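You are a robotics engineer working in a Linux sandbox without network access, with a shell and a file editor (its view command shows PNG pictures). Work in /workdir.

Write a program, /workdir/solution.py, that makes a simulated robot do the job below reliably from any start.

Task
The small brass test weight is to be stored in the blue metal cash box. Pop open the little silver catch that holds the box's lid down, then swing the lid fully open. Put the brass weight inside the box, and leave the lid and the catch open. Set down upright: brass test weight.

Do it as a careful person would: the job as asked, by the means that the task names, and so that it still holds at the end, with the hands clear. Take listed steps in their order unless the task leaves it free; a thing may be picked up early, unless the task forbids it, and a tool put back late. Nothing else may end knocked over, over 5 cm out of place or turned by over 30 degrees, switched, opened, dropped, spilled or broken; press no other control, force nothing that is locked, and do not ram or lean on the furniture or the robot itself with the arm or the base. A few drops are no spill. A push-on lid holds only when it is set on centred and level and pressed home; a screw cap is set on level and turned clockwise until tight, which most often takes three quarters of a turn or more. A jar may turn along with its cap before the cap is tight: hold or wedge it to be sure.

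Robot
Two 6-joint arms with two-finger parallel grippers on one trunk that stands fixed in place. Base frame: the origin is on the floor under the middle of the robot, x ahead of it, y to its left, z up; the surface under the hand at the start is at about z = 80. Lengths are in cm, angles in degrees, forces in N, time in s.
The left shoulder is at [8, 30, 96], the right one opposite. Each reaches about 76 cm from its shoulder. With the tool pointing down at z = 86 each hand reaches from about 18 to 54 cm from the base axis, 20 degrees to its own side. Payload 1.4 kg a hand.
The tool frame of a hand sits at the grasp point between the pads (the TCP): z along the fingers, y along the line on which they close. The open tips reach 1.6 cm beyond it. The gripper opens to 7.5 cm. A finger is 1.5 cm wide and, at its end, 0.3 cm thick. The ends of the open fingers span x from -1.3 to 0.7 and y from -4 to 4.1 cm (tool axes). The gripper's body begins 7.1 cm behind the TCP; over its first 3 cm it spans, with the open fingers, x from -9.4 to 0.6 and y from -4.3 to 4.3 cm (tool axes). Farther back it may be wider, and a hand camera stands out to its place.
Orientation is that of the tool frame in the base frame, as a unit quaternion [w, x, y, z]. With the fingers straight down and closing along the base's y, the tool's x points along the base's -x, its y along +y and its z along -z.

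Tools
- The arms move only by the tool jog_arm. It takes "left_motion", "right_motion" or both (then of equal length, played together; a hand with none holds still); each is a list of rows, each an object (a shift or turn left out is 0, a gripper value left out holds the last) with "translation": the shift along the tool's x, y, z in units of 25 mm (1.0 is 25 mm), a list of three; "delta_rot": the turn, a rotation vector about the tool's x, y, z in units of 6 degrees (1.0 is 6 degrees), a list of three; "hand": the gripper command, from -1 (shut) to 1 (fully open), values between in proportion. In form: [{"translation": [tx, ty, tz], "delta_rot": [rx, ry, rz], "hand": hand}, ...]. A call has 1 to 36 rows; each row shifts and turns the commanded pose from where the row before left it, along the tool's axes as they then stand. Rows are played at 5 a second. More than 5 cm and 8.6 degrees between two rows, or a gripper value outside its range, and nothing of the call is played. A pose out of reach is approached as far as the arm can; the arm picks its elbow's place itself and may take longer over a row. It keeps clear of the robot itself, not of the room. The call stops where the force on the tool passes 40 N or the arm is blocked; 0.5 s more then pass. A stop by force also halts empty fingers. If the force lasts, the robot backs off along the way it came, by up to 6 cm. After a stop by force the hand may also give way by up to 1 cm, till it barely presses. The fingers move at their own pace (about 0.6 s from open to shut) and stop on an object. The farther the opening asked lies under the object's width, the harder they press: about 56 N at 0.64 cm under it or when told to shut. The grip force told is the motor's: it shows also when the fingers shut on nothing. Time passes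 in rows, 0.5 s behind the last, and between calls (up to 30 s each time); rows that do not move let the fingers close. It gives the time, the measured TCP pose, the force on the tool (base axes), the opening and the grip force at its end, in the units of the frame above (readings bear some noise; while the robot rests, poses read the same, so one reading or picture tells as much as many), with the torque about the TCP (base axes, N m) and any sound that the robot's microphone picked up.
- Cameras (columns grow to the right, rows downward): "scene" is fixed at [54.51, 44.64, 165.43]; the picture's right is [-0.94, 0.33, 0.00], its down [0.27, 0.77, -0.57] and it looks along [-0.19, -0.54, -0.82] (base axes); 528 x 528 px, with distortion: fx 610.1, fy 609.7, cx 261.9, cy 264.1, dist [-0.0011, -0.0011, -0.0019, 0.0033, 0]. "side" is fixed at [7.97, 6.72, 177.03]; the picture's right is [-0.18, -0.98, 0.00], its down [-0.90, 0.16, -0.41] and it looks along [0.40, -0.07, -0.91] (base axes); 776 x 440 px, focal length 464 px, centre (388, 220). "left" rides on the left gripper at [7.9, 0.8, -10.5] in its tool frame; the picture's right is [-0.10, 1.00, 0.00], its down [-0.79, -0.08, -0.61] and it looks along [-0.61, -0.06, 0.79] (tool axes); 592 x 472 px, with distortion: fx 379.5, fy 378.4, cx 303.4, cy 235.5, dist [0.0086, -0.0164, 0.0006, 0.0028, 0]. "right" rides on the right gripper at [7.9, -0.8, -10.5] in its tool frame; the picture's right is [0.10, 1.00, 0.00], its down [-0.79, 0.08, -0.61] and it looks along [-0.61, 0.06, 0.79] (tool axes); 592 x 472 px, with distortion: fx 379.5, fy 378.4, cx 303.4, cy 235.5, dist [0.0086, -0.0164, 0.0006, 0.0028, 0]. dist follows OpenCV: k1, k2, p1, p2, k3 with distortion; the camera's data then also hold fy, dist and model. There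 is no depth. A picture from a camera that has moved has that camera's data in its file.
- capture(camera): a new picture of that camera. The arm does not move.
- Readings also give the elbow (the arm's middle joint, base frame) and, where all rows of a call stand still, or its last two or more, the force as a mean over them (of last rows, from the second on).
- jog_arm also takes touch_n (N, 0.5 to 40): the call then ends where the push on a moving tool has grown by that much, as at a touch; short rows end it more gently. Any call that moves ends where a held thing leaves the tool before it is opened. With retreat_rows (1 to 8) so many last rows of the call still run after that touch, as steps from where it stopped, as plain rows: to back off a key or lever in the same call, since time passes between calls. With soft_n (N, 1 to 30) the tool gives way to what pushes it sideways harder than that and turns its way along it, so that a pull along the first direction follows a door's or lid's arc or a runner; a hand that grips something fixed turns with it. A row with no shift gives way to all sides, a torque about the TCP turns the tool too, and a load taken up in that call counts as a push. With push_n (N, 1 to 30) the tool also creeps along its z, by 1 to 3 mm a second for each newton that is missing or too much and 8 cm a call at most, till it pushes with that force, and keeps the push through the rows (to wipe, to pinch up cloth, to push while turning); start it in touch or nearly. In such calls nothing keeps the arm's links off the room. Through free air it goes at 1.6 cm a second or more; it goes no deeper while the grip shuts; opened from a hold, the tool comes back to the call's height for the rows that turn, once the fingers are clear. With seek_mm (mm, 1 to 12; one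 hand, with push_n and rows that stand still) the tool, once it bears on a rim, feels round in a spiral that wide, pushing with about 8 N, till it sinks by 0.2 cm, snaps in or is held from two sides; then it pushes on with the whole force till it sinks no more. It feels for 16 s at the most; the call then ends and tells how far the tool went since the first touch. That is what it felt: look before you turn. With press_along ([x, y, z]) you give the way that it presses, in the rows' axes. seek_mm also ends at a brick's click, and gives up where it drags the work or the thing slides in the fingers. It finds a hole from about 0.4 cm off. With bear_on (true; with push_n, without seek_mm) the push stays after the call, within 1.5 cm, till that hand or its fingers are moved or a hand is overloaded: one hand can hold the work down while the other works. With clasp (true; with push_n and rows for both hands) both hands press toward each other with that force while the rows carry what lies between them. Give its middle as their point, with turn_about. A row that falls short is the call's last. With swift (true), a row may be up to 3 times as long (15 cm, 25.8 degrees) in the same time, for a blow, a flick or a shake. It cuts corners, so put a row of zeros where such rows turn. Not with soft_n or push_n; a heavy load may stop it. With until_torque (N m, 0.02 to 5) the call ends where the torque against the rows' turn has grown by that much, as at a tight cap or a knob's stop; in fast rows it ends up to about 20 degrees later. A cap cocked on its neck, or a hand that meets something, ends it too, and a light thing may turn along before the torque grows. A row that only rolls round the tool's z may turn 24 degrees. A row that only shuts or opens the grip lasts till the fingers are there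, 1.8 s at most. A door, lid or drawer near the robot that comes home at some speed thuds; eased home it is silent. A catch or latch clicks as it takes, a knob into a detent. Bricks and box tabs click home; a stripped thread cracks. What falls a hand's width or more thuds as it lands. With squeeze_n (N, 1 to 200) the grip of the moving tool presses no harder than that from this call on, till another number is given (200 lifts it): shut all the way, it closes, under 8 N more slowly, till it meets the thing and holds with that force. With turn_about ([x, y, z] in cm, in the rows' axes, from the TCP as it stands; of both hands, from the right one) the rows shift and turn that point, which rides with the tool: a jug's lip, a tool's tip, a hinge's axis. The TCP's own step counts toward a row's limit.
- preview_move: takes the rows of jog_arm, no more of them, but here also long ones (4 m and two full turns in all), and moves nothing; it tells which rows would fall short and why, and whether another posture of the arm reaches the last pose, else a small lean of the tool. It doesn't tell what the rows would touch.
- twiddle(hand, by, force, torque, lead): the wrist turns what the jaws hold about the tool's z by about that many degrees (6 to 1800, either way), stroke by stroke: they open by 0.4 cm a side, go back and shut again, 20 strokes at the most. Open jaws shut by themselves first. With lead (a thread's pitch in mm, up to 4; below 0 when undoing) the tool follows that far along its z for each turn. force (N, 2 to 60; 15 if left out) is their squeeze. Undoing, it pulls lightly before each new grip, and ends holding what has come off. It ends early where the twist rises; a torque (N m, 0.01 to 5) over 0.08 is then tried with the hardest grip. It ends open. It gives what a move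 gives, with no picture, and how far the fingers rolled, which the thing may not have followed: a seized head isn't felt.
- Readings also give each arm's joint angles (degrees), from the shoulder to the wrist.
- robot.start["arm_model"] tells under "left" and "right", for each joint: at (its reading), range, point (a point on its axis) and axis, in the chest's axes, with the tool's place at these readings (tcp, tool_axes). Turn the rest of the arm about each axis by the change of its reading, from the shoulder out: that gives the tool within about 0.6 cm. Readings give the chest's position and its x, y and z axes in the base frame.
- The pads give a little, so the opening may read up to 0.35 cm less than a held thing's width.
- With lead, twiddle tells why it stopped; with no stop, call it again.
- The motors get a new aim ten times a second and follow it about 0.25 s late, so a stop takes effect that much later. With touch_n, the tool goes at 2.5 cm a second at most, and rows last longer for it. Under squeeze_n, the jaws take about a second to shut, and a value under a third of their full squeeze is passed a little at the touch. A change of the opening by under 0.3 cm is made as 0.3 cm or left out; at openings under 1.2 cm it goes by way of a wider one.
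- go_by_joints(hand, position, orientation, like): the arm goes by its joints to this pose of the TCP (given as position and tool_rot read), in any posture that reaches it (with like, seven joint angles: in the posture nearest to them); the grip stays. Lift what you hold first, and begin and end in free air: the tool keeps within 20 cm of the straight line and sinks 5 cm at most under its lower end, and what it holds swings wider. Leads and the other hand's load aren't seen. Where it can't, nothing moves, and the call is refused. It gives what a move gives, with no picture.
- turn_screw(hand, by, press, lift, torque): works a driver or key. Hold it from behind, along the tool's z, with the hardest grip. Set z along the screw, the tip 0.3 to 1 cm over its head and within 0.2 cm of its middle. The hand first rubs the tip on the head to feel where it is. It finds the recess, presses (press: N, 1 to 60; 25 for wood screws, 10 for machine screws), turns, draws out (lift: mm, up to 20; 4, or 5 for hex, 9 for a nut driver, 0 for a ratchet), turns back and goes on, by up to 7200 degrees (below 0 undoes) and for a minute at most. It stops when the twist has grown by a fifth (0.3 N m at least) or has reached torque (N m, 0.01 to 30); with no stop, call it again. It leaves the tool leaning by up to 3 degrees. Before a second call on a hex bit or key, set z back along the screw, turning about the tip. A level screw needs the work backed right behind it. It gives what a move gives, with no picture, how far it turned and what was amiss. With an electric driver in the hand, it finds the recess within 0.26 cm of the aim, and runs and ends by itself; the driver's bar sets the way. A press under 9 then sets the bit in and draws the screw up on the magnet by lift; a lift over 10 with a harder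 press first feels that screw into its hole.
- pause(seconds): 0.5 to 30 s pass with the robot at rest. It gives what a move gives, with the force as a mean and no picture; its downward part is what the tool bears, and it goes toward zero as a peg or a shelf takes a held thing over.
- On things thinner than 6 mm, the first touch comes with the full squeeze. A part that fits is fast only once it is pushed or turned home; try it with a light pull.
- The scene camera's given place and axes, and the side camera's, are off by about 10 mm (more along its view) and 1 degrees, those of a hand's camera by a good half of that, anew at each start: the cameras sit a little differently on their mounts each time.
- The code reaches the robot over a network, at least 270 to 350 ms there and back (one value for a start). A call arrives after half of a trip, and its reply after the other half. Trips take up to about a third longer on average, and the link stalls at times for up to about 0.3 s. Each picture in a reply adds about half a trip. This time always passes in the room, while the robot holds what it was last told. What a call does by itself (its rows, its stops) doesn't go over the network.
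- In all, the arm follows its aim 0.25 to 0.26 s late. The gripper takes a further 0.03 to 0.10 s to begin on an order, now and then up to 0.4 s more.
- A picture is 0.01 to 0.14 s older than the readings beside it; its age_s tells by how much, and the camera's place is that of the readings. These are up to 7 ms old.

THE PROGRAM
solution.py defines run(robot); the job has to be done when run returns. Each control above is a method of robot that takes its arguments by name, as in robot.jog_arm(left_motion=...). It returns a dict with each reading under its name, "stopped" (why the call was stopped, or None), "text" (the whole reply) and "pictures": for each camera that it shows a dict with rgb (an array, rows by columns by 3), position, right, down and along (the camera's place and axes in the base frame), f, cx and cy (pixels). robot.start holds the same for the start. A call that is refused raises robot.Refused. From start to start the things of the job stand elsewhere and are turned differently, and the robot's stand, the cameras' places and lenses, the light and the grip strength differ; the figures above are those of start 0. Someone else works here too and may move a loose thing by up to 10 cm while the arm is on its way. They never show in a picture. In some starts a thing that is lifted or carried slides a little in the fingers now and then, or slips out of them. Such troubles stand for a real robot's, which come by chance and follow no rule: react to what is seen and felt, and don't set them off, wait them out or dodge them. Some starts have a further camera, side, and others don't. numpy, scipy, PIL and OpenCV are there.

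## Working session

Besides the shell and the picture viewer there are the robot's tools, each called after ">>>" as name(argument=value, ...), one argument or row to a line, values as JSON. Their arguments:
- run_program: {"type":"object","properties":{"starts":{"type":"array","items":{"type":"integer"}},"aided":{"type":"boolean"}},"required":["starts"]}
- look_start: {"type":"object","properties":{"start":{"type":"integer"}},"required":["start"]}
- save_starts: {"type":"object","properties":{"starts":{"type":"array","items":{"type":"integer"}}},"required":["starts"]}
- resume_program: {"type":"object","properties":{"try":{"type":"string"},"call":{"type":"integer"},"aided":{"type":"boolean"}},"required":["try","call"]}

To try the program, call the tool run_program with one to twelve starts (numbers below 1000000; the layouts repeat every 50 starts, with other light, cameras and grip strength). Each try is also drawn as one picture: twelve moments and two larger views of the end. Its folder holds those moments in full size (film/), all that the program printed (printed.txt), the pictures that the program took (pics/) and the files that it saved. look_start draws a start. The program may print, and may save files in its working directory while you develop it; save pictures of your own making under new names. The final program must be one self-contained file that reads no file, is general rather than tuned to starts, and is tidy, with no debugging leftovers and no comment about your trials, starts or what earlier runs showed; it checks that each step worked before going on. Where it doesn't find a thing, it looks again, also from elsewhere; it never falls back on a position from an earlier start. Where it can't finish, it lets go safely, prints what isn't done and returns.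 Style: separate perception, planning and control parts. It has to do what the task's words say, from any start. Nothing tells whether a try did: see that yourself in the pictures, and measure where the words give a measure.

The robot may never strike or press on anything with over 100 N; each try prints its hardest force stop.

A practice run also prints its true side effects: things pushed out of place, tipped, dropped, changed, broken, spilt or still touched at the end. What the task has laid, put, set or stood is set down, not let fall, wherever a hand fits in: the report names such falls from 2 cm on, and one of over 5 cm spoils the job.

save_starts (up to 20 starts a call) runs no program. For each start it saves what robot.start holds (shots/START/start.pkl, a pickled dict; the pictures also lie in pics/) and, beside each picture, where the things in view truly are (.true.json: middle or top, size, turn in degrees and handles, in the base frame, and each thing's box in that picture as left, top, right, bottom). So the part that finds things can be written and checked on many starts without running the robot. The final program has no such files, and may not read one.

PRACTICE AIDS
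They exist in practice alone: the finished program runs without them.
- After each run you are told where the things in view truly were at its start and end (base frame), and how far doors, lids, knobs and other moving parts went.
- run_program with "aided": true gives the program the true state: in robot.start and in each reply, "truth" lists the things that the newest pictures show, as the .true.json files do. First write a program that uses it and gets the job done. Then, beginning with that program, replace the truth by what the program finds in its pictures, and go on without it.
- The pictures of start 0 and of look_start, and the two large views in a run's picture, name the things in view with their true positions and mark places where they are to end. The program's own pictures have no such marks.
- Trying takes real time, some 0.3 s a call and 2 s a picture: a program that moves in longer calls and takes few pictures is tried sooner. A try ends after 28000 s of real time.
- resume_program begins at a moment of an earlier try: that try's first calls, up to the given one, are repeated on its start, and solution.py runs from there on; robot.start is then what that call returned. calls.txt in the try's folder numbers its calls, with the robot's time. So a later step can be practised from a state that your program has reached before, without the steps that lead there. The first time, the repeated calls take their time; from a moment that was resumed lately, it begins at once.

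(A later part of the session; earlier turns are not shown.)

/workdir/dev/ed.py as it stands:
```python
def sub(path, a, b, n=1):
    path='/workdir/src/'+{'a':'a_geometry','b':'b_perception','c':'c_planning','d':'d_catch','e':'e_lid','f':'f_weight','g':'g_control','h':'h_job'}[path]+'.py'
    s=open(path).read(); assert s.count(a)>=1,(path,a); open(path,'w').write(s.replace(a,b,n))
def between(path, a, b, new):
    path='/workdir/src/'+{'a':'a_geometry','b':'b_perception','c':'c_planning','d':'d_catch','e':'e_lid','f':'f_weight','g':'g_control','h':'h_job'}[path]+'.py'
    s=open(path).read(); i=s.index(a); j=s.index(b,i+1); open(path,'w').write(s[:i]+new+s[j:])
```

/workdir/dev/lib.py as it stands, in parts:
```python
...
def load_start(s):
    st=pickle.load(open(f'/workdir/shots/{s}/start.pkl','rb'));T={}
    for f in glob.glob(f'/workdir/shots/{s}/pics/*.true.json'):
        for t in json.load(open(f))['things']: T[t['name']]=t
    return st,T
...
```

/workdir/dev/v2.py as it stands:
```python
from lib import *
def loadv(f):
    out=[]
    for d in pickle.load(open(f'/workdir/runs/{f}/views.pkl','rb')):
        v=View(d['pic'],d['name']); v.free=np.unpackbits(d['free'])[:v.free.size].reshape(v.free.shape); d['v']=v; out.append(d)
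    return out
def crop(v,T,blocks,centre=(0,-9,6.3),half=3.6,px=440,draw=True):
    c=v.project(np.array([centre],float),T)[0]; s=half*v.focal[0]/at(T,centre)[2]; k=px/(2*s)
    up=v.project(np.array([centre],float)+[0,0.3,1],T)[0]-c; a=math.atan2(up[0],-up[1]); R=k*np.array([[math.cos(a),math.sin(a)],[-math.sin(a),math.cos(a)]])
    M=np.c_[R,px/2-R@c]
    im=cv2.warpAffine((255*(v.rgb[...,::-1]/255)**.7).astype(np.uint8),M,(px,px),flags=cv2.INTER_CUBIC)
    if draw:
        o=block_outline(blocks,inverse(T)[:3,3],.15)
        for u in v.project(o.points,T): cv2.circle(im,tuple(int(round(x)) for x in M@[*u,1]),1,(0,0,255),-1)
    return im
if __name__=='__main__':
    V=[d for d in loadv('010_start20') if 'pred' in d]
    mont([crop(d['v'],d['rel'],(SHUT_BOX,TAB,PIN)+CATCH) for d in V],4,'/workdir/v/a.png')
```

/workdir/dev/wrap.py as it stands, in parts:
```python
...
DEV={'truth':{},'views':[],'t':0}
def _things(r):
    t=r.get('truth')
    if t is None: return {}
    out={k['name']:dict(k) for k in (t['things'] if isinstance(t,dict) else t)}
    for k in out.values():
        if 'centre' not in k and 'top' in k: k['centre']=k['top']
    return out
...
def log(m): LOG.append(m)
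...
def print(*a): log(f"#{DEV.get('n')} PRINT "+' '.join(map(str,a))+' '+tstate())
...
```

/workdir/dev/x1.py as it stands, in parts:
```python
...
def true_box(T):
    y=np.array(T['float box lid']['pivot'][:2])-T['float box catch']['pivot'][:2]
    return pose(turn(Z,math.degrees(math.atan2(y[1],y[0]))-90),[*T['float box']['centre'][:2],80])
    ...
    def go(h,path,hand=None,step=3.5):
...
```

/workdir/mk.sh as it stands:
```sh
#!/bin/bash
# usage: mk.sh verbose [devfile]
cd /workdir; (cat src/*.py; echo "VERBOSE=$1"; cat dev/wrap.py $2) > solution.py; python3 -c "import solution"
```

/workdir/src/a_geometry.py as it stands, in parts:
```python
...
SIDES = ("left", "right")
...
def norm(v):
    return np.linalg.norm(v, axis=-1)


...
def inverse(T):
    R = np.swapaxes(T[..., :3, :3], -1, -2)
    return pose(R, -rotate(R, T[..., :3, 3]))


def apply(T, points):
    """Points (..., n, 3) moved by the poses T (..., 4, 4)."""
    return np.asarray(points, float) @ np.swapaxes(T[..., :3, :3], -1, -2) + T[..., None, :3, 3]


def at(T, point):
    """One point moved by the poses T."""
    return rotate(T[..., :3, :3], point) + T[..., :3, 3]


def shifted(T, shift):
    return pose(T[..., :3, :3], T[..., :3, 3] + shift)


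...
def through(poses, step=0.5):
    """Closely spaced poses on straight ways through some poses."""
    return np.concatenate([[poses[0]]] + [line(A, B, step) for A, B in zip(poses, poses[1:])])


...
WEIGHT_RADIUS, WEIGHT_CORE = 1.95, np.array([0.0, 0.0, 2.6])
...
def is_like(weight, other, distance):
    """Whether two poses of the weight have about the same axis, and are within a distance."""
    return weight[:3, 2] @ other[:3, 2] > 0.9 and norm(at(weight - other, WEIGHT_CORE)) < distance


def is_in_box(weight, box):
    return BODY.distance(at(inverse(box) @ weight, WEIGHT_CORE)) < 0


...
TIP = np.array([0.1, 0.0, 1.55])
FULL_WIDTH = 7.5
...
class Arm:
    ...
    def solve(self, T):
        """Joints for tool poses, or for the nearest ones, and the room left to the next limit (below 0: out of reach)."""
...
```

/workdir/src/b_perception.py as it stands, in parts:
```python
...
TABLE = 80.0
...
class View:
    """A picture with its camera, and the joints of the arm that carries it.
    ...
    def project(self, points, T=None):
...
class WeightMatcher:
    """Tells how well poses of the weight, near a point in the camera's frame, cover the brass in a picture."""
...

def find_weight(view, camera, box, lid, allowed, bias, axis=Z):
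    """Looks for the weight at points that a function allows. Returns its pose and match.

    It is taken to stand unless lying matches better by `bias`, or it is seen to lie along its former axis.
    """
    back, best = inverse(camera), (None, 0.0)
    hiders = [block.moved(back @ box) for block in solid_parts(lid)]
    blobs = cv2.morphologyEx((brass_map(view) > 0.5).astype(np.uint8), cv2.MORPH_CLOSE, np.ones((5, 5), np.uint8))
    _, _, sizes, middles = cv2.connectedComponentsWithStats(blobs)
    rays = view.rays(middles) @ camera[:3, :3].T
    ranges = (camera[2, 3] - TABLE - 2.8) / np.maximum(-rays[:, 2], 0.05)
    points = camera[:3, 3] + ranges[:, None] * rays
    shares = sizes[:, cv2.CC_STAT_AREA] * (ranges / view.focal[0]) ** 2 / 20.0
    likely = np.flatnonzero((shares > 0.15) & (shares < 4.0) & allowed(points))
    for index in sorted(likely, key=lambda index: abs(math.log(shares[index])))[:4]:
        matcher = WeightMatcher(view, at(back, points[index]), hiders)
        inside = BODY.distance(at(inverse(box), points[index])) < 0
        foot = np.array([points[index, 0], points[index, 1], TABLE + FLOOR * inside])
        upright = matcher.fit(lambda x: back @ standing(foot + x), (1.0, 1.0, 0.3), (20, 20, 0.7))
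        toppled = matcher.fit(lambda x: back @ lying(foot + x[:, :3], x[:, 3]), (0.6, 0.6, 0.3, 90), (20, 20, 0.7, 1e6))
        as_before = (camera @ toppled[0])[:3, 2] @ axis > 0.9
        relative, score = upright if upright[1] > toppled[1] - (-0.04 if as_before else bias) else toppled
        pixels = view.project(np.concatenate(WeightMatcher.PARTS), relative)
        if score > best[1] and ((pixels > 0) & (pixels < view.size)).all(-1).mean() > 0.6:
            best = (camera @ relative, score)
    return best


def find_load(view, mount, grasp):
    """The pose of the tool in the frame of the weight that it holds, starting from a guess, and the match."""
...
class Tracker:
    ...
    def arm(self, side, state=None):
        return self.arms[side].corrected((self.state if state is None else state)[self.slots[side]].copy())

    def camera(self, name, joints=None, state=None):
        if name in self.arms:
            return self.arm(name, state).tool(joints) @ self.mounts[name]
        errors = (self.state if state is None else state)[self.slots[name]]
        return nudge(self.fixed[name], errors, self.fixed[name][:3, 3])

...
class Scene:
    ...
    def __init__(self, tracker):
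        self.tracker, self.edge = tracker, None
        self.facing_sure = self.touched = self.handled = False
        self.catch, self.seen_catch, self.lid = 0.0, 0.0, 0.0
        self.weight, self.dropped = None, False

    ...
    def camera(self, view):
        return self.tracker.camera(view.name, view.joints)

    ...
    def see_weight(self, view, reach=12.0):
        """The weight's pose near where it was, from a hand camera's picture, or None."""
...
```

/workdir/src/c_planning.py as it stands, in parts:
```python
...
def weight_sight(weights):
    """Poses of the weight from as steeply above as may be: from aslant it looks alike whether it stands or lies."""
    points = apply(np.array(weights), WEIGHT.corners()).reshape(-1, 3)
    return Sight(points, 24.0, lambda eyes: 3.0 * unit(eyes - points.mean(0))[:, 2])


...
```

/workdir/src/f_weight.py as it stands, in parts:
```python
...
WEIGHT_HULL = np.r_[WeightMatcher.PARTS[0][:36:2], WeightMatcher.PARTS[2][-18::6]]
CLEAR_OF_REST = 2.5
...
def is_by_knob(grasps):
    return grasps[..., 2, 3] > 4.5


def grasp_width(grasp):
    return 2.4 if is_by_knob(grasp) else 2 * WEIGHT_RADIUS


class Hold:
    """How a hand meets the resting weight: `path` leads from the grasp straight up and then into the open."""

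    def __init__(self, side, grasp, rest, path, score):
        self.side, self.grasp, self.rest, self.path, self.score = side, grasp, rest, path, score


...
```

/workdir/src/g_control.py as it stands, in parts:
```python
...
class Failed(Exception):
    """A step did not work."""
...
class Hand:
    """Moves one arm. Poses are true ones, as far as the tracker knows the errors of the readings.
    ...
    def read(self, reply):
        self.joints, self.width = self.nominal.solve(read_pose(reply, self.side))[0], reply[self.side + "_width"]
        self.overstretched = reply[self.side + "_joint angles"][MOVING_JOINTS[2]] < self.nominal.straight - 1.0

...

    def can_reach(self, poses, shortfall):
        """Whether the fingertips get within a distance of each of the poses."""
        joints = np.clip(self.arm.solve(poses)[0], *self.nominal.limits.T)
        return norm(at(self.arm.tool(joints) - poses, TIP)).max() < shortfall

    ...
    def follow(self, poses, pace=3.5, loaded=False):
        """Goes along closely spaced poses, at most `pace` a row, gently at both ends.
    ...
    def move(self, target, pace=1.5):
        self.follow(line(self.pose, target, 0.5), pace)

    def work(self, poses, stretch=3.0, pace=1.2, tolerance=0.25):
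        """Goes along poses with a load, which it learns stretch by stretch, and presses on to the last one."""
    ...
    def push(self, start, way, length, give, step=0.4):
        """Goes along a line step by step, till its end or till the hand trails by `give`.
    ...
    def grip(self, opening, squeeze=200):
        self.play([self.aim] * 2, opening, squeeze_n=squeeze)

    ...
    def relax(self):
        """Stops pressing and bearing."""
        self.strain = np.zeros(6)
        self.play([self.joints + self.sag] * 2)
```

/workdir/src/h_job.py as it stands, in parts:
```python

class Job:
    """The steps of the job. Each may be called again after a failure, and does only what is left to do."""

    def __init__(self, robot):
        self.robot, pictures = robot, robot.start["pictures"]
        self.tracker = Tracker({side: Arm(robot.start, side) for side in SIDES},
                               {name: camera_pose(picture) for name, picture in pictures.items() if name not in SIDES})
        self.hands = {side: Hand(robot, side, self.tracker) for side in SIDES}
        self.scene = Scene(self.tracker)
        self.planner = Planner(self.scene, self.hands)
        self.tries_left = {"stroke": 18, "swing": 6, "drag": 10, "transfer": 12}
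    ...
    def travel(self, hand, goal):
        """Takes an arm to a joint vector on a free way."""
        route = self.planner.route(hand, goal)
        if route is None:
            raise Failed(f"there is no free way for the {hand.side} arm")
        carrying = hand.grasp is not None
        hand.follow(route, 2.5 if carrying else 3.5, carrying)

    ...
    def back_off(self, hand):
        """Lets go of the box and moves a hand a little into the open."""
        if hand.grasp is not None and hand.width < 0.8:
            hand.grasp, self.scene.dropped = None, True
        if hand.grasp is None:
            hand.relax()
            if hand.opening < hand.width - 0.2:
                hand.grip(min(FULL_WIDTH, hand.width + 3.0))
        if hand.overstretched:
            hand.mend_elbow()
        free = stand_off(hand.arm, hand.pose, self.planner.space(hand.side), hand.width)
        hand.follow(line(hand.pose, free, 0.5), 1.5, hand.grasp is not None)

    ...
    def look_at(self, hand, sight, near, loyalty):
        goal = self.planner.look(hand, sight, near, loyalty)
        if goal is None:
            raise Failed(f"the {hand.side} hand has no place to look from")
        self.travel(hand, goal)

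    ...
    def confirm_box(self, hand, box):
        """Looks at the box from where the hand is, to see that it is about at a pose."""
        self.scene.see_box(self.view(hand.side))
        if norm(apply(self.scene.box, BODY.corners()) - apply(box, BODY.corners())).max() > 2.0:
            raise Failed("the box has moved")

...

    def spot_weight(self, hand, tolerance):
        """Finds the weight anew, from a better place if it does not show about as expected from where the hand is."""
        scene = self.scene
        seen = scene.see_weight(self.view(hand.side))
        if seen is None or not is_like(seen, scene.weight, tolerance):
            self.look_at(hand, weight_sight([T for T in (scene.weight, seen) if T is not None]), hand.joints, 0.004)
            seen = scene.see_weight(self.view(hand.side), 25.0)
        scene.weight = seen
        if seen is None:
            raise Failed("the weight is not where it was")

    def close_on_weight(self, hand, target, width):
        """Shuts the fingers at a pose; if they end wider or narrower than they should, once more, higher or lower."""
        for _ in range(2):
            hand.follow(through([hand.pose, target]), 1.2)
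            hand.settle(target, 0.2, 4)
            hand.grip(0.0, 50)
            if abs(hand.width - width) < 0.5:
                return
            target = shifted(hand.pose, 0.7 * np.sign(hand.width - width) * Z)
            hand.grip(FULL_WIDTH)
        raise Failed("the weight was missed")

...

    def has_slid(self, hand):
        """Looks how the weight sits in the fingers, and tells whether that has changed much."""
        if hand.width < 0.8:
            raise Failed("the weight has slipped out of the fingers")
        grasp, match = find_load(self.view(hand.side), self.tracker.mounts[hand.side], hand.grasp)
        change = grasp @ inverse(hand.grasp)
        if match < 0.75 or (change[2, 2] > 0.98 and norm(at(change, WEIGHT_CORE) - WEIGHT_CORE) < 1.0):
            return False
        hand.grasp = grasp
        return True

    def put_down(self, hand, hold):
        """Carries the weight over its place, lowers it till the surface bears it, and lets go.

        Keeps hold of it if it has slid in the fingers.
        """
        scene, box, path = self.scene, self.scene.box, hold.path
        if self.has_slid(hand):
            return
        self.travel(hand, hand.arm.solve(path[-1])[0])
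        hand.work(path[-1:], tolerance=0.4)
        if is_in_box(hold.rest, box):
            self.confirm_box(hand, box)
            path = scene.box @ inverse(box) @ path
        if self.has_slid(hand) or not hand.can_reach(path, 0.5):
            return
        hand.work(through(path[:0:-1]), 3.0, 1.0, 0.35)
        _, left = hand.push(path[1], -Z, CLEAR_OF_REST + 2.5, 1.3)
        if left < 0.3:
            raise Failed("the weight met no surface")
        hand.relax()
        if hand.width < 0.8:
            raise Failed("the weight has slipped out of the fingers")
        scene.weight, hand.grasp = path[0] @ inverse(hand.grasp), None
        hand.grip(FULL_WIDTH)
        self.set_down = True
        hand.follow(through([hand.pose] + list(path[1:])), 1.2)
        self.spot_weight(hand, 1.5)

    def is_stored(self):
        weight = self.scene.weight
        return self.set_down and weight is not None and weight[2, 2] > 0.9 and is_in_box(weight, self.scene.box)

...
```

```bash
cd /workdir && cat src/c_planning.py; grep -n "WEIGHT" src/a_geometry.py; grep -n "def is_like" -A8 src/*.py; grep -n "def holding" -A8 src/*.py
```

```text
# ======================================================================================
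# Planning
# ======================================================================================

CHEST = Block((-12, -42, 70), (14, 42, 88))
DOWN = np.diag([-1.0, 1.0, -1.0])
HOPELESS = -1000.0


def attitude(numbers):
    """Tool rotations from a tilt away from straight down (two numbers) and a roll."""
    numbers = np.asarray(numbers, float)
    return rotation(numbers[..., :3] * (1, 1, 0)) @ DOWN @ turn(Z, numbers[..., 2])


def reward(slack, plenty):
    """0 for plenty of slack, -1 for none, and steeply less where slack is missing."""
    share = np.minimum(np.asarray(slack, float) / plenty, 1.0)
    return np.where(share > 0, -(1 - share) ** 2, -1 + 20 * share)


def best_of(plans):
    return max((plan for plan in plans if plan), key=lambda plan: plan.score, default=None)


def reachable_first(room, judge, limit=600, rank=None):
    """Scores from a costly judge, which only gets the indices of some candidates that are within reach."""
    scores = HOPELESS + room
    chosen = np.flatnonzero(room > 0)
    chosen = (chosen if rank is None else chosen[np.argsort(rank[chosen])])[:limit]
    if len(chosen):
        scores[chosen] = np.maximum(in_batches(judge, chosen, 50), HOPELESS / 2)
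    return scores


class Space:
    """What an arm has to keep clear of: the counter, some blocks, and the other arm's spheres."""

    def __init__(self, blocks, spheres=None):
        self.blocks, self.spheres = tuple(blocks), spheres

    def plus(self, blocks):
        return Space(self.blocks + tuple(blocks), self.spheres)

    def distance(self, points, counter=True):
        gaps = points[..., 2] - TABLE if counter else np.inf
        for block in self.blocks + (CHEST,):
            gaps = np.minimum(gaps, block.distance(points))
        if self.spheres is not None:
            centres, radii = self.spheres
            flat = points.reshape(-1, 3)
            near = np.flatnonzero(((flat > centres.min(0) - 14) & (flat < centres.max(0) + 14)).all(-1))
            apart = np.full(len(flat), 8.0)
            apart[near] = in_batches(lambda part: (cdist(part, centres) - radii).min(-1, initial=8.0), flat[near], 2000)
            gaps = np.minimum(gaps, apart.reshape(gaps.shape))
        return gaps

    def gaps(self, arm, q, width):
        """Clearance of the fingers, and of the rest of the arm."""
        centres, radii = arm.spheres(q, width)
        return split_gaps(self.distance(centres), radii)


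def split_gaps(distances, radii):
    fingers = int((radii == 0).sum())
    return distances[..., :fingers].min(-1), (distances[..., fingers:] - radii[fingers:]).min(-1)


def box_obstacles(lid, catch):
    """The box's parts, with its thin walls made thicker toward the outside; with no lid angle, the lid is left out."""
    walls = tuple(Block(wall.low - 1.2 * (wall.high < 0) * (1, 1, 0), wall.high + 1.2 * (wall.low > 0) * (1, 1, 0))
                  for wall in WALLS)
    parts = [block.moved(catch_frame(catch)) for block in (HOOK_ARM, HOOK_BAR, WING)]
    if lid is not None:
        parts += [block.moved(lid_frame(lid)) for block in (LID, TAB)]
    return tuple(parts) + (walls if lid is not None and lid > 60 else (BODY,))


def stand_off(arm, T, space, width, distance=4.5):
    """The pose that is farthest in the open of those at a distance from T."""
    shifts = distance * unit(scatter(200, (-1, 1), (-1, 1), (-0.2, 1)))
    poses = shifted(T, shifts[:, None] * np.array([[0.15], [0.4], [0.7], [1.0]]))
    q, room = arm.solve(poses)
    gaps = np.minimum(*space.gaps(arm, q, width))
    return poses[(gaps[:, -1] + 3 * np.minimum(gaps.min(-1), 1.0) + np.minimum(room.min(-1), 3.0)).argmax(), -1]


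def plan_route(arm, start, goal, space, width, load=None, margin=3.0):
    """Tool poses on a smooth, free way between two joint vectors, or None.

    `load` holds points on what is carried, in the tool's frame.
    """
    def curve(bends, count):
        t = np.linspace(0, 1, count)[:, None]
        bends = bends.reshape(-1, 2, 1, 6)
        return start + t * (goal - start) + 4 * t * (1 - t) * ((1 - t) * bends[:, 0] + t * bends[:, 1])

    def clearance(q):
        gaps = np.minimum(*space.gaps(arm, q, width))
        if load is not None:
            gaps = np.minimum(gaps, space.distance(apply(arm.tool(q), load)).min(-1))
        return gaps

    first, last = clearance(np.array([start, goal]))

    def rate(bends, count):
        q = curve(bends, count)
        steps = norm(np.diff(arm.tool(q)[..., :3, 3], axis=-2)) + 0.05 * norm(np.diff(q, axis=-2))
        gone = np.c_[np.zeros(len(q)), np.cumsum(steps, -1)]
        need = np.minimum(margin, np.minimum(first + 0.25 * gone, last + 0.25 * (gone[:, -1:] - gone)))
        room = np.minimum(q - arm.limits[:, 0], arm.limits[:, 1] - q).min(-1)
        room = np.minimum(room, 0.3 * (q[..., 2] - arm.straight))
        room = room - np.minimum(2.0, np.minimum(room[:, :1], room[:, -1:]))
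        return np.minimum(np.minimum(clearance(q) - need, room).min(-1), 0.0), gone[:, -1]

    def judge(bends):
        missing, length = rate(bends, 22)
        return 40 * missing - length

    bends = np.zeros(12)
    if rate(bends, 60)[0][0] < -0.1:
        spread = np.tile([25.0, 35.0, 30.0, 35.0, 30.0, 20.0], 2)
        random = np.random.default_rng(2)
        seeds = (np.tile(random.normal(size=(300, 6)), 2) + 0.5 * random.normal(size=(300, 12))) * spread
        bends, _ = evolve(lambda crowd: in_batches(judge, crowd, 20), seeds * random.uniform(0.2, 1.0, (300, 1)),
                          0.4 * spread, rounds=7, size=70)
    missing, length = rate(bends, 80)
    if missing[0] < -0.4 * margin:
        return None
    return arm.tool(curve(bends, max(2, math.ceil(length[0] / 0.7)))[0, 1:])


class Sight:
    """Points to look at, the best distance for it, and a function that rates places of the camera."""

    def __init__(self, points, distance, merit=lambda eyes: 0.0):
        self.points, self.distance, self.merit = points, distance, merit


def box_sight(box, lid, catch):
    """The whole box, from where the angle of its catch shows while it is shut, and else that of its lid."""
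    catch = apply(catch_frame(catch), [(0.5, -8.7, 8.8), (-1.2, -8.9, 8.8), (0, -10.4, 6.1), (0, -10.4, 3.5)])
    rim = np.r_[grid((-12, -6, 6, 12), (-8,), (8.2,)), grid((-12, 12), (-3, 8), (8.2,))]
    if lid < 1:
        return Sight(apply(box, np.r_[rim, [(0, 8, 8.2)], catch]), 24.0,
                     lambda eyes: 1.2 * catch_aspect(apply(inverse(box), eyes)))
    top = apply(lid_frame(lid), grid((-12.2, 0, 12.2), (-8.2,), (7.8,)))
    return Sight(apply(box, np.r_[rim, top, catch[:2]]), 34.0, lambda eyes: 2.0 * np.minimum(
        norm(np.cross(unit(apply(inverse(box), eyes) - top[1]), lid_frame(lid)[:3, 2])), 0.75))


def weight_sight(weights):
    """Poses of the weight from as steeply above as may be: from aslant it looks alike whether it stands or lies."""
    points = apply(np.array(weights), WEIGHT.corners()).reshape(-1, 3)
    return Sight(points, 24.0, lambda eyes: 3.0 * unit(eyes - points.mean(0))[:, 2])


def in_sight(lens, cameras, points, hiders):
    """For camera poses (n) and points (m): whether each shows, clear of the picture's edge and the fingers."""
    pixels = lens.project(points, inverse(cameras))
    seen = lens.shows(pixels) & ((pixels > 25) & (pixels < lens.size - 25)).all(-1)
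    for block in hiders:
        seen &= ~block.hides(cameras[:, None, :3, 3], points)
    return seen


def plan_look(arm, lens, mount, sight, hiders, near, loyalty, space, width, margin=4.0):
    """Joints from which the hand camera has a good view of a sight, or None.

    Each degree by which the joints differ from `near` costs `loyalty`; seeing all points is worth 6.
    """
    points, distance, middle = sight.points, sight.distance, sight.points.mean(0)

    def cameras_of(numbers):
        R = attitude(numbers) @ mount[:3, :3]
        ray = unit(np.c_[numbers[:, 4:6], np.ones(len(numbers))])
        return holding(R, ray * numbers[:, 3:4], middle)

    def judge(numbers):
        cameras = cameras_of(numbers)
        q, room = arm.solve(cameras @ inverse(mount))
        change = norm((q - near) * (1, 1, 1, 1, 1, 0.6))

        def score(chosen):
            seen = in_sight(lens, cameras[chosen], points, hiders).mean(-1)
            gaps = np.minimum(*space.gaps(arm, q[chosen], width))
            steep = np.minimum(unit(cameras[chosen, :3, 3] - middle)[:, 2], 0.6)
            return (6 * seen + reward(gaps - margin, 2.0) + 0.5 * reward(room[chosen] - 3, 10.0) + 1.5 * steep
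                    - 4 * np.log(np.maximum(numbers[chosen, 3], 1) / distance) ** 2 - loyalty * change[chosen]
                    + sight.merit(cameras[chosen, :3, 3]))
        return reachable_first(room, score, rank=change * loyalty + np.arange(len(room)) % 7 / 3)

    seeds = scatter(20000, (-85, 85), (-95, 60), (-180, 180), (0.8 * distance, 1.6 * distance), (-0.4, 0.4), (-0.45, 0.1))
    numbers, _ = evolve(judge, seeds, np.array([12, 12, 20, 4, 0.12, 0.12]))
    q, room = arm.solve(cameras_of(numbers[None])[0] @ inverse(mount))
    return q if room > 1 and min(space.gaps(arm, q, width)) > margin - 1 else None
202:WEIGHT = Block((-1.95, -1.95, 0), (1.95, 1.95, 6.1))
203:WEIGHT_RADIUS, WEIGHT_CORE = 1.95, np.array([0.0, 0.0, 2.6])
205:WEIGHT_RINGS = (((1.95, 0.05), (1.95, 4.0), (0.7, 4.7)), ((0.65, 4.7), (0.65, 5.4)), ((0.7, 5.2), (1.2, 5.6), (1.15, 6.1)))
223:    return holding(turn(Z, direction) @ turn(Y, 90.0), WEIGHT_CORE, np.asarray(place, float) + WEIGHT_RADIUS * Z)
230:    return holding(turn(Z, spin), at(before, WEIGHT_CORE), at(after, WEIGHT_CORE))
235:    return weight[:3, 2] @ other[:3, 2] > 0.9 and norm(at(weight - other, WEIGHT_CORE)) < distance
239:    return BODY.distance(at(inverse(box) @ weight, WEIGHT_CORE)) < 0
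src/a_geometry.py:233:def is_like(weight, other, distance):
src/a_geometry.py-234-    """Whether two poses of the weight have about the same axis, and are within a distance."""
src/a_geometry.py-235-    return weight[:3, 2] @ other[:3, 2] > 0.9 and norm(at(weight - other, WEIGHT_CORE)) < distance
src/a_geometry.py-236-
src/a_geometry.py-237-
src/a_geometry.py-238-def is_in_box(weight, box):
src/a_geometry.py-239-    return BODY.distance(at(inverse(box) @ weight, WEIGHT_CORE)) < 0
src/a_geometry.py-240-
src/a_geometry.py-241-
src/a_geometry.py:80:def holding(R, local, point):
src/a_geometry.py-81-    """The pose with rotation R that has its own point `local` at `point`."""
src/a_geometry.py-82-    return pose(R, np.asarray(point, float) - rotate(R, local))
src/a_geometry.py-83-
src/a_geometry.py-84-
src/a_geometry.py-85-def turn_about(point, axis, degrees):
src/a_geometry.py-86-    return holding(turn(axis, degrees), point, point)
src/a_geometry.py-87-
src/a_geometry.py-88-
```

```bash
cd /workdir/dev && cat > load1.py <<'EOF'
from v2 import *
rows=[]
for f in sorted(glob.glob('/workdir/runs/02[2-7]_start*/views.pkl')):
    name=f.split('/')[-2]
    for d in pickle.load(open(f,'rb')):
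        if d.get('kind')!='load': continue
        v=View(d['pic'],d['name']); v.free=np.unpackbits(d['free'])[:v.free.size].reshape(v.free.shape)
        g=d['grasp']; t=time.time()
        r=[find_load(v,d['mount'],shifted(g,s*Z)) for s in (0,1.3,2.6,3.9)]
        print(name,d['n'],'K' if is_by_knob(g) else ' ',f"p{math.degrees(math.atan2(-g[0,2],-g[2,2])):4.0f}",np.array([x[1] for x in r]),'z',np.array([x[0][2,3]-g[2,3] for x in r]),f'{time.time()-t:.1f}s',flush=True)
EOF
python3 load1.py > /tmp/load1.txt; wc -l /tmp/load1.txt; python3 - <<'EOF'
import re
for l in open('/tmp/load1.txt'):
    m=[float(x) for x in re.findall(r'\[(.*?)\]',l)[0].split()]
    if max(m[1:])>m[0]-0.01 or m[0]<0.85: print(l.rstrip())
EOF
```

```text
106 /tmp/load1.txt
024_start24 121 K p -63 [0.77 0.7  0.56 0.48] z [-0.62 -0.49  0.92  1.7 ] 0.1s
024_start32 131   p  36 [0.97 0.97 0.94 0.91] z [0.52 0.89 1.99 3.12] 0.1s
024_start32 137   p  36 [0.97 0.98 0.94 0.91] z [0.63 0.89 1.72 3.16] 0.1s
024_start32 180   p  36 [0.97 0.97 0.95 0.92] z [0.49 0.96 2.15 3.15] 0.1s
025_start70 126   p  -6 [0.73 0.77 0.77 0.75] z [1.11 1.93 2.67 3.3 ] 0.1s
025_start70 127   p  -6 [0.73 0.78 0.77 0.75] z [1.11 2.04 2.4  3.3 ] 0.1s
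025_start70 131   p  -6 [0.84 0.88 0.89 0.86] z [1.12 2.02 2.75 3.3 ] 0.1s
025_start70 132   p  23 [0.95 0.96 0.94 0.92] z [0.39 1.35 2.37 3.03] 0.2s
025_start70 136   p  23 [0.94 0.94 0.92 0.88] z [0.05 1.02 1.9  2.72] 0.2s
025_start71 149   p   6 [0.94 0.93 0.88 0.77] z [0.1  0.6  1.22 2.13] 0.1s
025_start73 168   p  -0 [0.97 0.97 0.92 0.84] z [0.34 0.75 1.36 2.23] 0.1s
025_start73 172   p  -0 [0.92 0.93 0.89 0.8 ] z [0.61 0.99 1.48 2.01] 0.1s
025_start85 200   p  42 [0.9  0.95 0.97 0.94] z [1.18 1.98 2.49 3.44] 0.1s
025_start85 201   p  46 [0.95 0.97 0.95 0.92] z [0.78 1.36 2.   3.04] 0.1s
025_start85 205   p  46 [0.93 0.96 0.95 0.91] z [0.88 1.22 1.96 3.16] 0.1s
026_start51 179   p -24 [0.94 0.94 0.87 0.8 ] z [0.54 0.61 0.85 2.14] 0.1s
026_start61 206   p -48 [0.79 0.74 0.62 0.5 ] z [-0.35 -0.32  0.19  1.46] 0.1s
026_start61 211   p -48 [0.79 0.74 0.66 0.56] z [-0.32 -0.11  0.75  1.5 ] 0.1s
027_start55 104   p -36 [0.63 0.73 0.84 0.86] z [1.89 2.5  3.42 3.83] 0.1s
027_start61 142   p -42 [0.83 0.79 0.7  0.57] z [-0.12 -0.01  0.31  1.69] 0.1s
027_start63 134   p   6 [0.92 0.93 0.9  0.85] z [0.39 1.18 2.11 2.73] 0.1s
027_start63 135   p  22 [0.95 0.95 0.93 0.9 ] z [-0.1   1.07  1.82  2.78] 0.1s
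```

```bash
cd /workdir/dev && cat > share1.py <<'EOF'
from v2 import *
for f in sorted(glob.glob('/workdir/runs/02[2-7]_start*/views.pkl')):
    name=f.split('/')[-2]
    for d in pickle.load(open(f,'rb')):
        if d.get('kind')!='weight' or d['name'] not in SIDES or d['W'] is None or d['match']<0.62: continue
        v=View(d['pic'],d['name'])
        px=v.project(np.concatenate(WeightMatcher.PARTS),inverse(d['camera'])@d['W'])
        sh=((px>0)&(px<v.size)).all(-1).mean()
        T=d['truth']; tb=true_box(T); w=np.array(T['brass test weight']['centre'])
        b=d['box']
        if b[:3,0]@tb[:3,0]<0: continue
        e=at(inverse(b)@d['W'],(0,0,3.05))-at(inverse(tb),w)
        print(name,d['n'],f"share {sh:.2f} match {d['match']:.2f} dist {norm(d['camera'][:3,3]-w):.0f} inbox {is_in_box(d['W'],b):d} err {norm(e[:2]):.2f}")
EOF
python3 share1.py > /tmp/share1.txt; wc -l /tmp/share1.txt; awk '$4<0.995' /tmp/share1.txt | sort -k4,4n; awk '$4>=0.995{print $NF}' /tmp/share1.txt | sort -n | awk '{a[NR]=$1}END{print a[int(NR/2)],a[int(NR*0.9)],a[NR]}'
```

```text
203 /tmp/share1.txt
024_start34 151 share 0.70 match 0.94 dist 15 inbox 0 err 0.37
024_start35 154 share 0.82 match 0.88 dist 17 inbox 1 err 0.26
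027_start61 163 share 0.82 match 0.84 dist 16 inbox 1 err 1.29
026_start51 196 share 0.84 match 0.92 dist 18 inbox 1 err 0.18
026_start61 229 share 0.85 match 0.69 dist 18 inbox 1 err 0.56
026_start67 155 share 0.85 match 0.92 dist 11 inbox 0 err 0.92
027_start55 117 share 0.85 match 0.78 dist 20 inbox 0 err 1.11
027_start55 153 share 0.85 match 0.81 dist 20 inbox 0 err 0.78
027_start55 129 share 0.86 match 0.80 dist 20 inbox 0 err 1.04
026_start55 134 share 0.88 match 0.79 dist 21 inbox 0 err 1.60
026_start55 136 share 0.88 match 0.90 dist 12 inbox 0 err 1.76
027_start55 141 share 0.88 match 0.86 dist 20 inbox 0 err 1.22
027_start55 162 share 0.88 match 0.92 dist 13 inbox 0 err 1.17
026_start69 399 share 0.90 match 0.77 dist 26 inbox 0 err 46.53
024_start86 326 share 0.92 match 0.91 dist 20 inbox 1 err 0.32
027_start55 157 share 0.92 match 0.88 dist 20 inbox 1 err 8.39
024_start21 147 share 0.93 match 0.90 dist 20 inbox 1 err 0.17
024_start32 113 share 0.93 match 0.91 dist 17 inbox 0 err 0.53
026_start55 196 share 0.93 match 0.88 dist 20 inbox 1 err 0.92
026_start58 239 share 0.93 match 0.92 dist 19 inbox 1 err 0.49
024_start28 149 share 0.94 match 0.92 dist 21 inbox 1 err 0.26
027_start69 306 share 0.94 match 0.87 dist 21 inbox 1 err 0.11
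026_start69 417 share 0.96 match 0.70 dist 26 inbox 0 err 47.92
024_start37 149 share 0.97 match 0.83 dist 17 inbox 0 err 7.34
026_start69 533 share 0.97 match 0.65 dist 26 inbox 0 err 48.46
027_start61 123 share 0.98 match 0.87 dist 21 inbox 0 err 0.67
0.50 1.41 56.26
```

```bash
cd /workdir/dev && cp -r ../src ../src_027 && python3 - <<'EOF'
from ed import *
sub('b','''def find_weight(view, camera, box, lid, allowed, bias, axis=Z):''','''def share_in_picture(view, relative):
    """How much of the weight, at a pose in the camera's frame, lies within the picture."""
    pixels = view.project(np.concatenate(WeightMatcher.PARTS), relative)
    return ((pixels > 0) & (pixels < view.size)).all(-1).mean()


def find_weight(view, camera, box, lid, allowed, bias, axis=Z):''')
sub('b','''        pixels = view.project(np.concatenate(WeightMatcher.PARTS), relative)
        if score > best[1] and ((pixels > 0) & (pixels < view.size)).all(-1).mean() > 0.6:
''','''        if score > best[1] and share_in_picture(view, relative) > 0.6:
''')
sub('f','''class Hold:''','''def slid_to_knob(grasp):
    """What is left of a grasp when the weight's body has slid down out of the pads."""
    return shifted(grasp, (5.0 - at(grasp, TIP)[2]) * Z)


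class Hold:''')
sub('h','''        """Lets go of the box and moves a hand a little into the open."""
        if hand.grasp is not None and hand.width < 0.8:
            hand.grasp, self.scene.dropped = None, True
        if hand.grasp is None:
''','''        """Lets go of the box, or sees to the weight, and moves a hand a little into the open."""
        if hand.grasp is not None:
            self.mind_load(hand)
        if hand.grasp is None:
''')
between('h','    def spot_weight(self, hand, tolerance):','    def close_on_weight(','''    def spot_weight(self, hand, tolerance):
        """Finds the weight anew, from a better place if it does not show whole and as expected from where the hand is."""
        scene, view = self.scene, self.view(hand.side)
        seen = scene.see_weight(view)
        if (seen is None or not is_like(seen, scene.weight, tolerance)
                or share_in_picture(view, inverse(scene.camera(view)) @ seen) < 0.9):
            self.look_at(hand, weight_sight([T for T in (scene.weight, seen) if T is not None]), hand.joints, 0.004)
            seen = scene.see_weight(self.view(hand.side), 25.0)
        scene.weight = seen
        if seen is None:
            raise Failed("the weight is not where it was")

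''')
between('h','    def has_slid(self, hand):','    def is_stored(self):','''    def has_slid(self, hand):
        """Looks how the weight sits in the fingers, and tells whether that has changed much."""
        before = hand.grasp
        if hand.is_empty():
            raise Failed("the weight has slipped out of the fingers")
        if hand.width < grasp_width(before) - 0.8 and not is_by_knob(before):
            hand.grasp = slid_to_knob(before)
        grasp, match = find_load(self.view(hand.side), self.tracker.mounts[hand.side], hand.grasp)
        change = grasp @ inverse(before)
        if match > 0.75 and (change[2, 2] < 0.98 or norm(at(change, WEIGHT_CORE) - WEIGHT_CORE) > 1.0):
            hand.grasp = grasp
        return hand.grasp is not before

    def release(self, hand, above, height):
        """Lowers the weight from a pose of the tool, by about a height, till a surface bears it; then lets go."""
        _, left = hand.push(above, -Z, height + 2.5, 1.3)
        if left < 0.3:
            raise Failed("the weight met no surface")
        hand.relax()
        if hand.is_empty():
            raise Failed("the weight has slipped out of the fingers")
        weight, hand.grasp = shifted(above, -height * Z) @ inverse(hand.grasp), None
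        self.scene.weight, self.scene.may_lie, self.set_down = weight, weight[2, 2] < 0.9, True
        hand.grip(FULL_WIDTH)

    def mind_load(self, hand):
        """Sees if the weight is still held. If it has slid and is close over the ground, it is set down right there."""
        hand.grip(0.0, WEIGHT_SQUEEZE)
        if hand.is_empty():
            hand.grasp, self.scene.may_lie = None, True
        elif self.has_slid(hand):
            height = apply(hand.pose @ inverse(hand.grasp), WEIGHT_HULL)[:, 2].min() - TABLE
            if height < CLEAR_OF_REST + 1.0:
                self.release(hand, hand.pose, max(height, 0.0))
                hand.move(shifted(hand.pose, CLEAR_OF_REST * Z))

    def put_down(self, hand, hold):
        """Carries the weight over its place and sets it down. Keeps hold of it if it has slid in the fingers."""
        scene, box, path = self.scene, self.scene.box, hold.path
        if self.has_slid(hand):
            return
        self.travel(hand, hand.arm.solve(path[-1])[0])
        hand.work(path[-1:], tolerance=0.4)
        if is_in_box(hold.rest, box):
            self.confirm_box(hand, box)
            path = scene.box @ inverse(box) @ path
        if self.has_slid(hand) or not hand.can_reach(path, 0.5):
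            return
        hand.work(through(path[:0:-1]), 3.0, 1.0, 0.35)
        self.release(hand, path[1], CLEAR_OF_REST)
        hand.follow(through([hand.pose] + list(path[1:])), 1.2)
        self.spot_weight(hand, 1.5)

''')
sub('h','hand.grip(0.0, 50)','hand.grip(0.0, WEIGHT_SQUEEZE)')
sub('h','scene.dropped','scene.may_lie')
sub('b','self.dropped','self.may_lie',9)
sub('g','''    def can_reach(''','''    def is_empty(self):
        """Whether the fingers are too close together for any part of the weight."""
        return self.width < 0.8

    def can_reach(''')
sub('h','''

class Job:''','''

WEIGHT_SQUEEZE = 50


class Job:''')
EOF
cd .. && grep -n "dropped\|may_lie" src/*.py dev/wrap.py dev/drop.py; cat dev/drop.py; grep -n "seen_catch\` is" -A2 src/b_perception.py
```

```text
src/b_perception.py:611:        self.weight, self.may_lie = None, False
src/b_perception.py:694:                                         0.05 if self.may_lie else 0.2) for view in views), key=lambda pair: pair[1])
src/b_perception.py:704:        weight, match = find_weight(view, self.camera(view), self.box, self.lid, allowed, 0.05 if self.may_lie else 0.1,
src/h_job.py:340:        hand.grasp, scene.weight, scene.may_lie, self.set_down = hold.grasp, None, False, False
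src/h_job.py:367:        self.scene.weight, self.scene.may_lie, self.set_down = weight, weight[2, 2] < 0.9, True
src/h_job.py:374:            hand.grasp, self.scene.may_lie = None, True
# dev only: makes the fingers lose the weight once, to test the recovery
_hs=Job.has_slid
DEV['looks']=0
def _hs2(self,hand):
    DEV['looks']+=1
    mode=int(abs(DEV['truth']['float box catch']['pivot'][0]*10))%2 if 'mode' not in DEV else DEV['mode']
    DEV['mode']=mode
    if DEV['looks']==1+mode:
        log(f'INDUCED DROP mode {mode}')
        T=hand.pose
        hand.move(nudge(T,np.r_[0,0,-2.0*(mode==0),50*T[:3,1]*np.sign(hand.grasp[0,2])*np.sign(hand.grasp[1,1])],T[:3,3]),1.5)
        self.robot.jog_arm(**{hand.side+'_motion':[{'hand':0.6}]*2})
        hand.read(self.robot.jog_arm(**{hand.side+'_motion':[{'hand':-1}]*6}))
    return _hs(self,hand)
Job.has_slid=_hs2
601:    `seen_catch` is the catch's angle where it is sure enough to help in fitting the box.
602-    `touched` tells that the robot has been at the box since it was last seen, `handled` that it ever has.
603-    """
```

```bash
cd /workdir && python3 - <<'EOF'
s=open('src/b_perception.py').read()
s=s.replace("""`handled` that it ever has.
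    \"\"\"""","""`handled` that it ever has.
    `may_lie` tells that the weight is as likely to lie as to stand.
    \"\"\"""")
open('src/b_perception.py','w').write(s)
EOF
cat > dev/knob.py <<'EOF'
# dev only: makes the weight's body slide out of the pads once, to test the recovery
_run2=run
def is55(): return norm(np.array(DEV['home0'])-(61.1,-3.3))<1.0
def run(robot):
    DEV['home0']=_things(robot.start)['float box']['centre'][:2]
    if is55(): robot.start['pictures'].pop('side',None)
    _run2(robot)
_wk=Hand.work
def _wk2(self,poses,*a,**k):
    mode=int(round(abs(DEV['home0'][0]*10)))%2
    if self.grasp is not None and not DEV.get('done') and not is55() and not is_by_knob(self.grasp):
        DEV['done']=True
        log(f'INDUCED SLIDE mode {mode}')
        self.grip(4.3)
        self.move(shifted(self.pose,(5.0-at(self.grasp,TIP)[2])*Z),0.8)
        self.grip(0.0,50)
        if mode: _wk(self,through([self.pose,shifted(self.pose,6*Z)]),1.5,0.8)
        raise Failed('induced')
    return _wk(self,poses,*a,**k)
Hand.work=_wk2
EOF
./mk.sh 2 dev/knob.py; cd dev; python3 - <<'EOF'
from lib import *
for s in range(38):
    st,T=load_start(s); c=T['float box'].get('centre') or T['float box'].get('top'); print(s,c[:2],int(round(abs(c[0]*10)))%2,end=' | ')
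EOF
```

```text
0 [44.6, -3.2] 0 | 1 [54.1, -2.7] 1 | 2 [42.1, -10.2] 1 | 3 [46.0, -3.6] 0 | 4 [63.4, 2.5] 0 | 5 [61.2, -3.6] 0 | 6 [61.5, 0.3] 1 | 7 [52.1, -16.7] 1 | 8 [54.8, -19.9] 0 | 9 [54.5, -12.7] 1 | 10 [58.6, -18.1] 0 | 11 [58.7, -8.1] 1 | 12 [54.6, -6.6] 0 | 13 [44.9, 4.1] 1 | 14 [53.7, -8.0] 1 | 15 [51.8, -8.5] 0 | 16 [58.5, -11.1] 1 | 17 [58.5, -12.7] 1 | 18 [46.3, 9.0] 1 | 19 [58.0, -9.3] 0 | 20 [46.4, -2.0] 0 | 21 [56.2, -9.6] 0 | 22 [64.3, -10.7] 1 | 23 [47.7, -16.5] 1 | 24 [60.6, -11.5] 0 | 25 [57.5, -16.1] 1 | 26 [58.7, -15.4] 1 | 27 [50.3, -20.1] 1 | 28 [43.0, -8.8] 0 | 29 [58.3, -12.4] 1 | 30 [49.5, -22.8] 1 | 31 [53.4, -11.4] 0 | 32 [54.9, -5.4] 1 | 33 [56.8, -7.1] 0 | 34 [48.6, -7.3] 0 | 35 [53.4, -12.4] 0 | 36 [62.4, -0.8] 0 | 37 [49.4, 5.4] 0 | 
```

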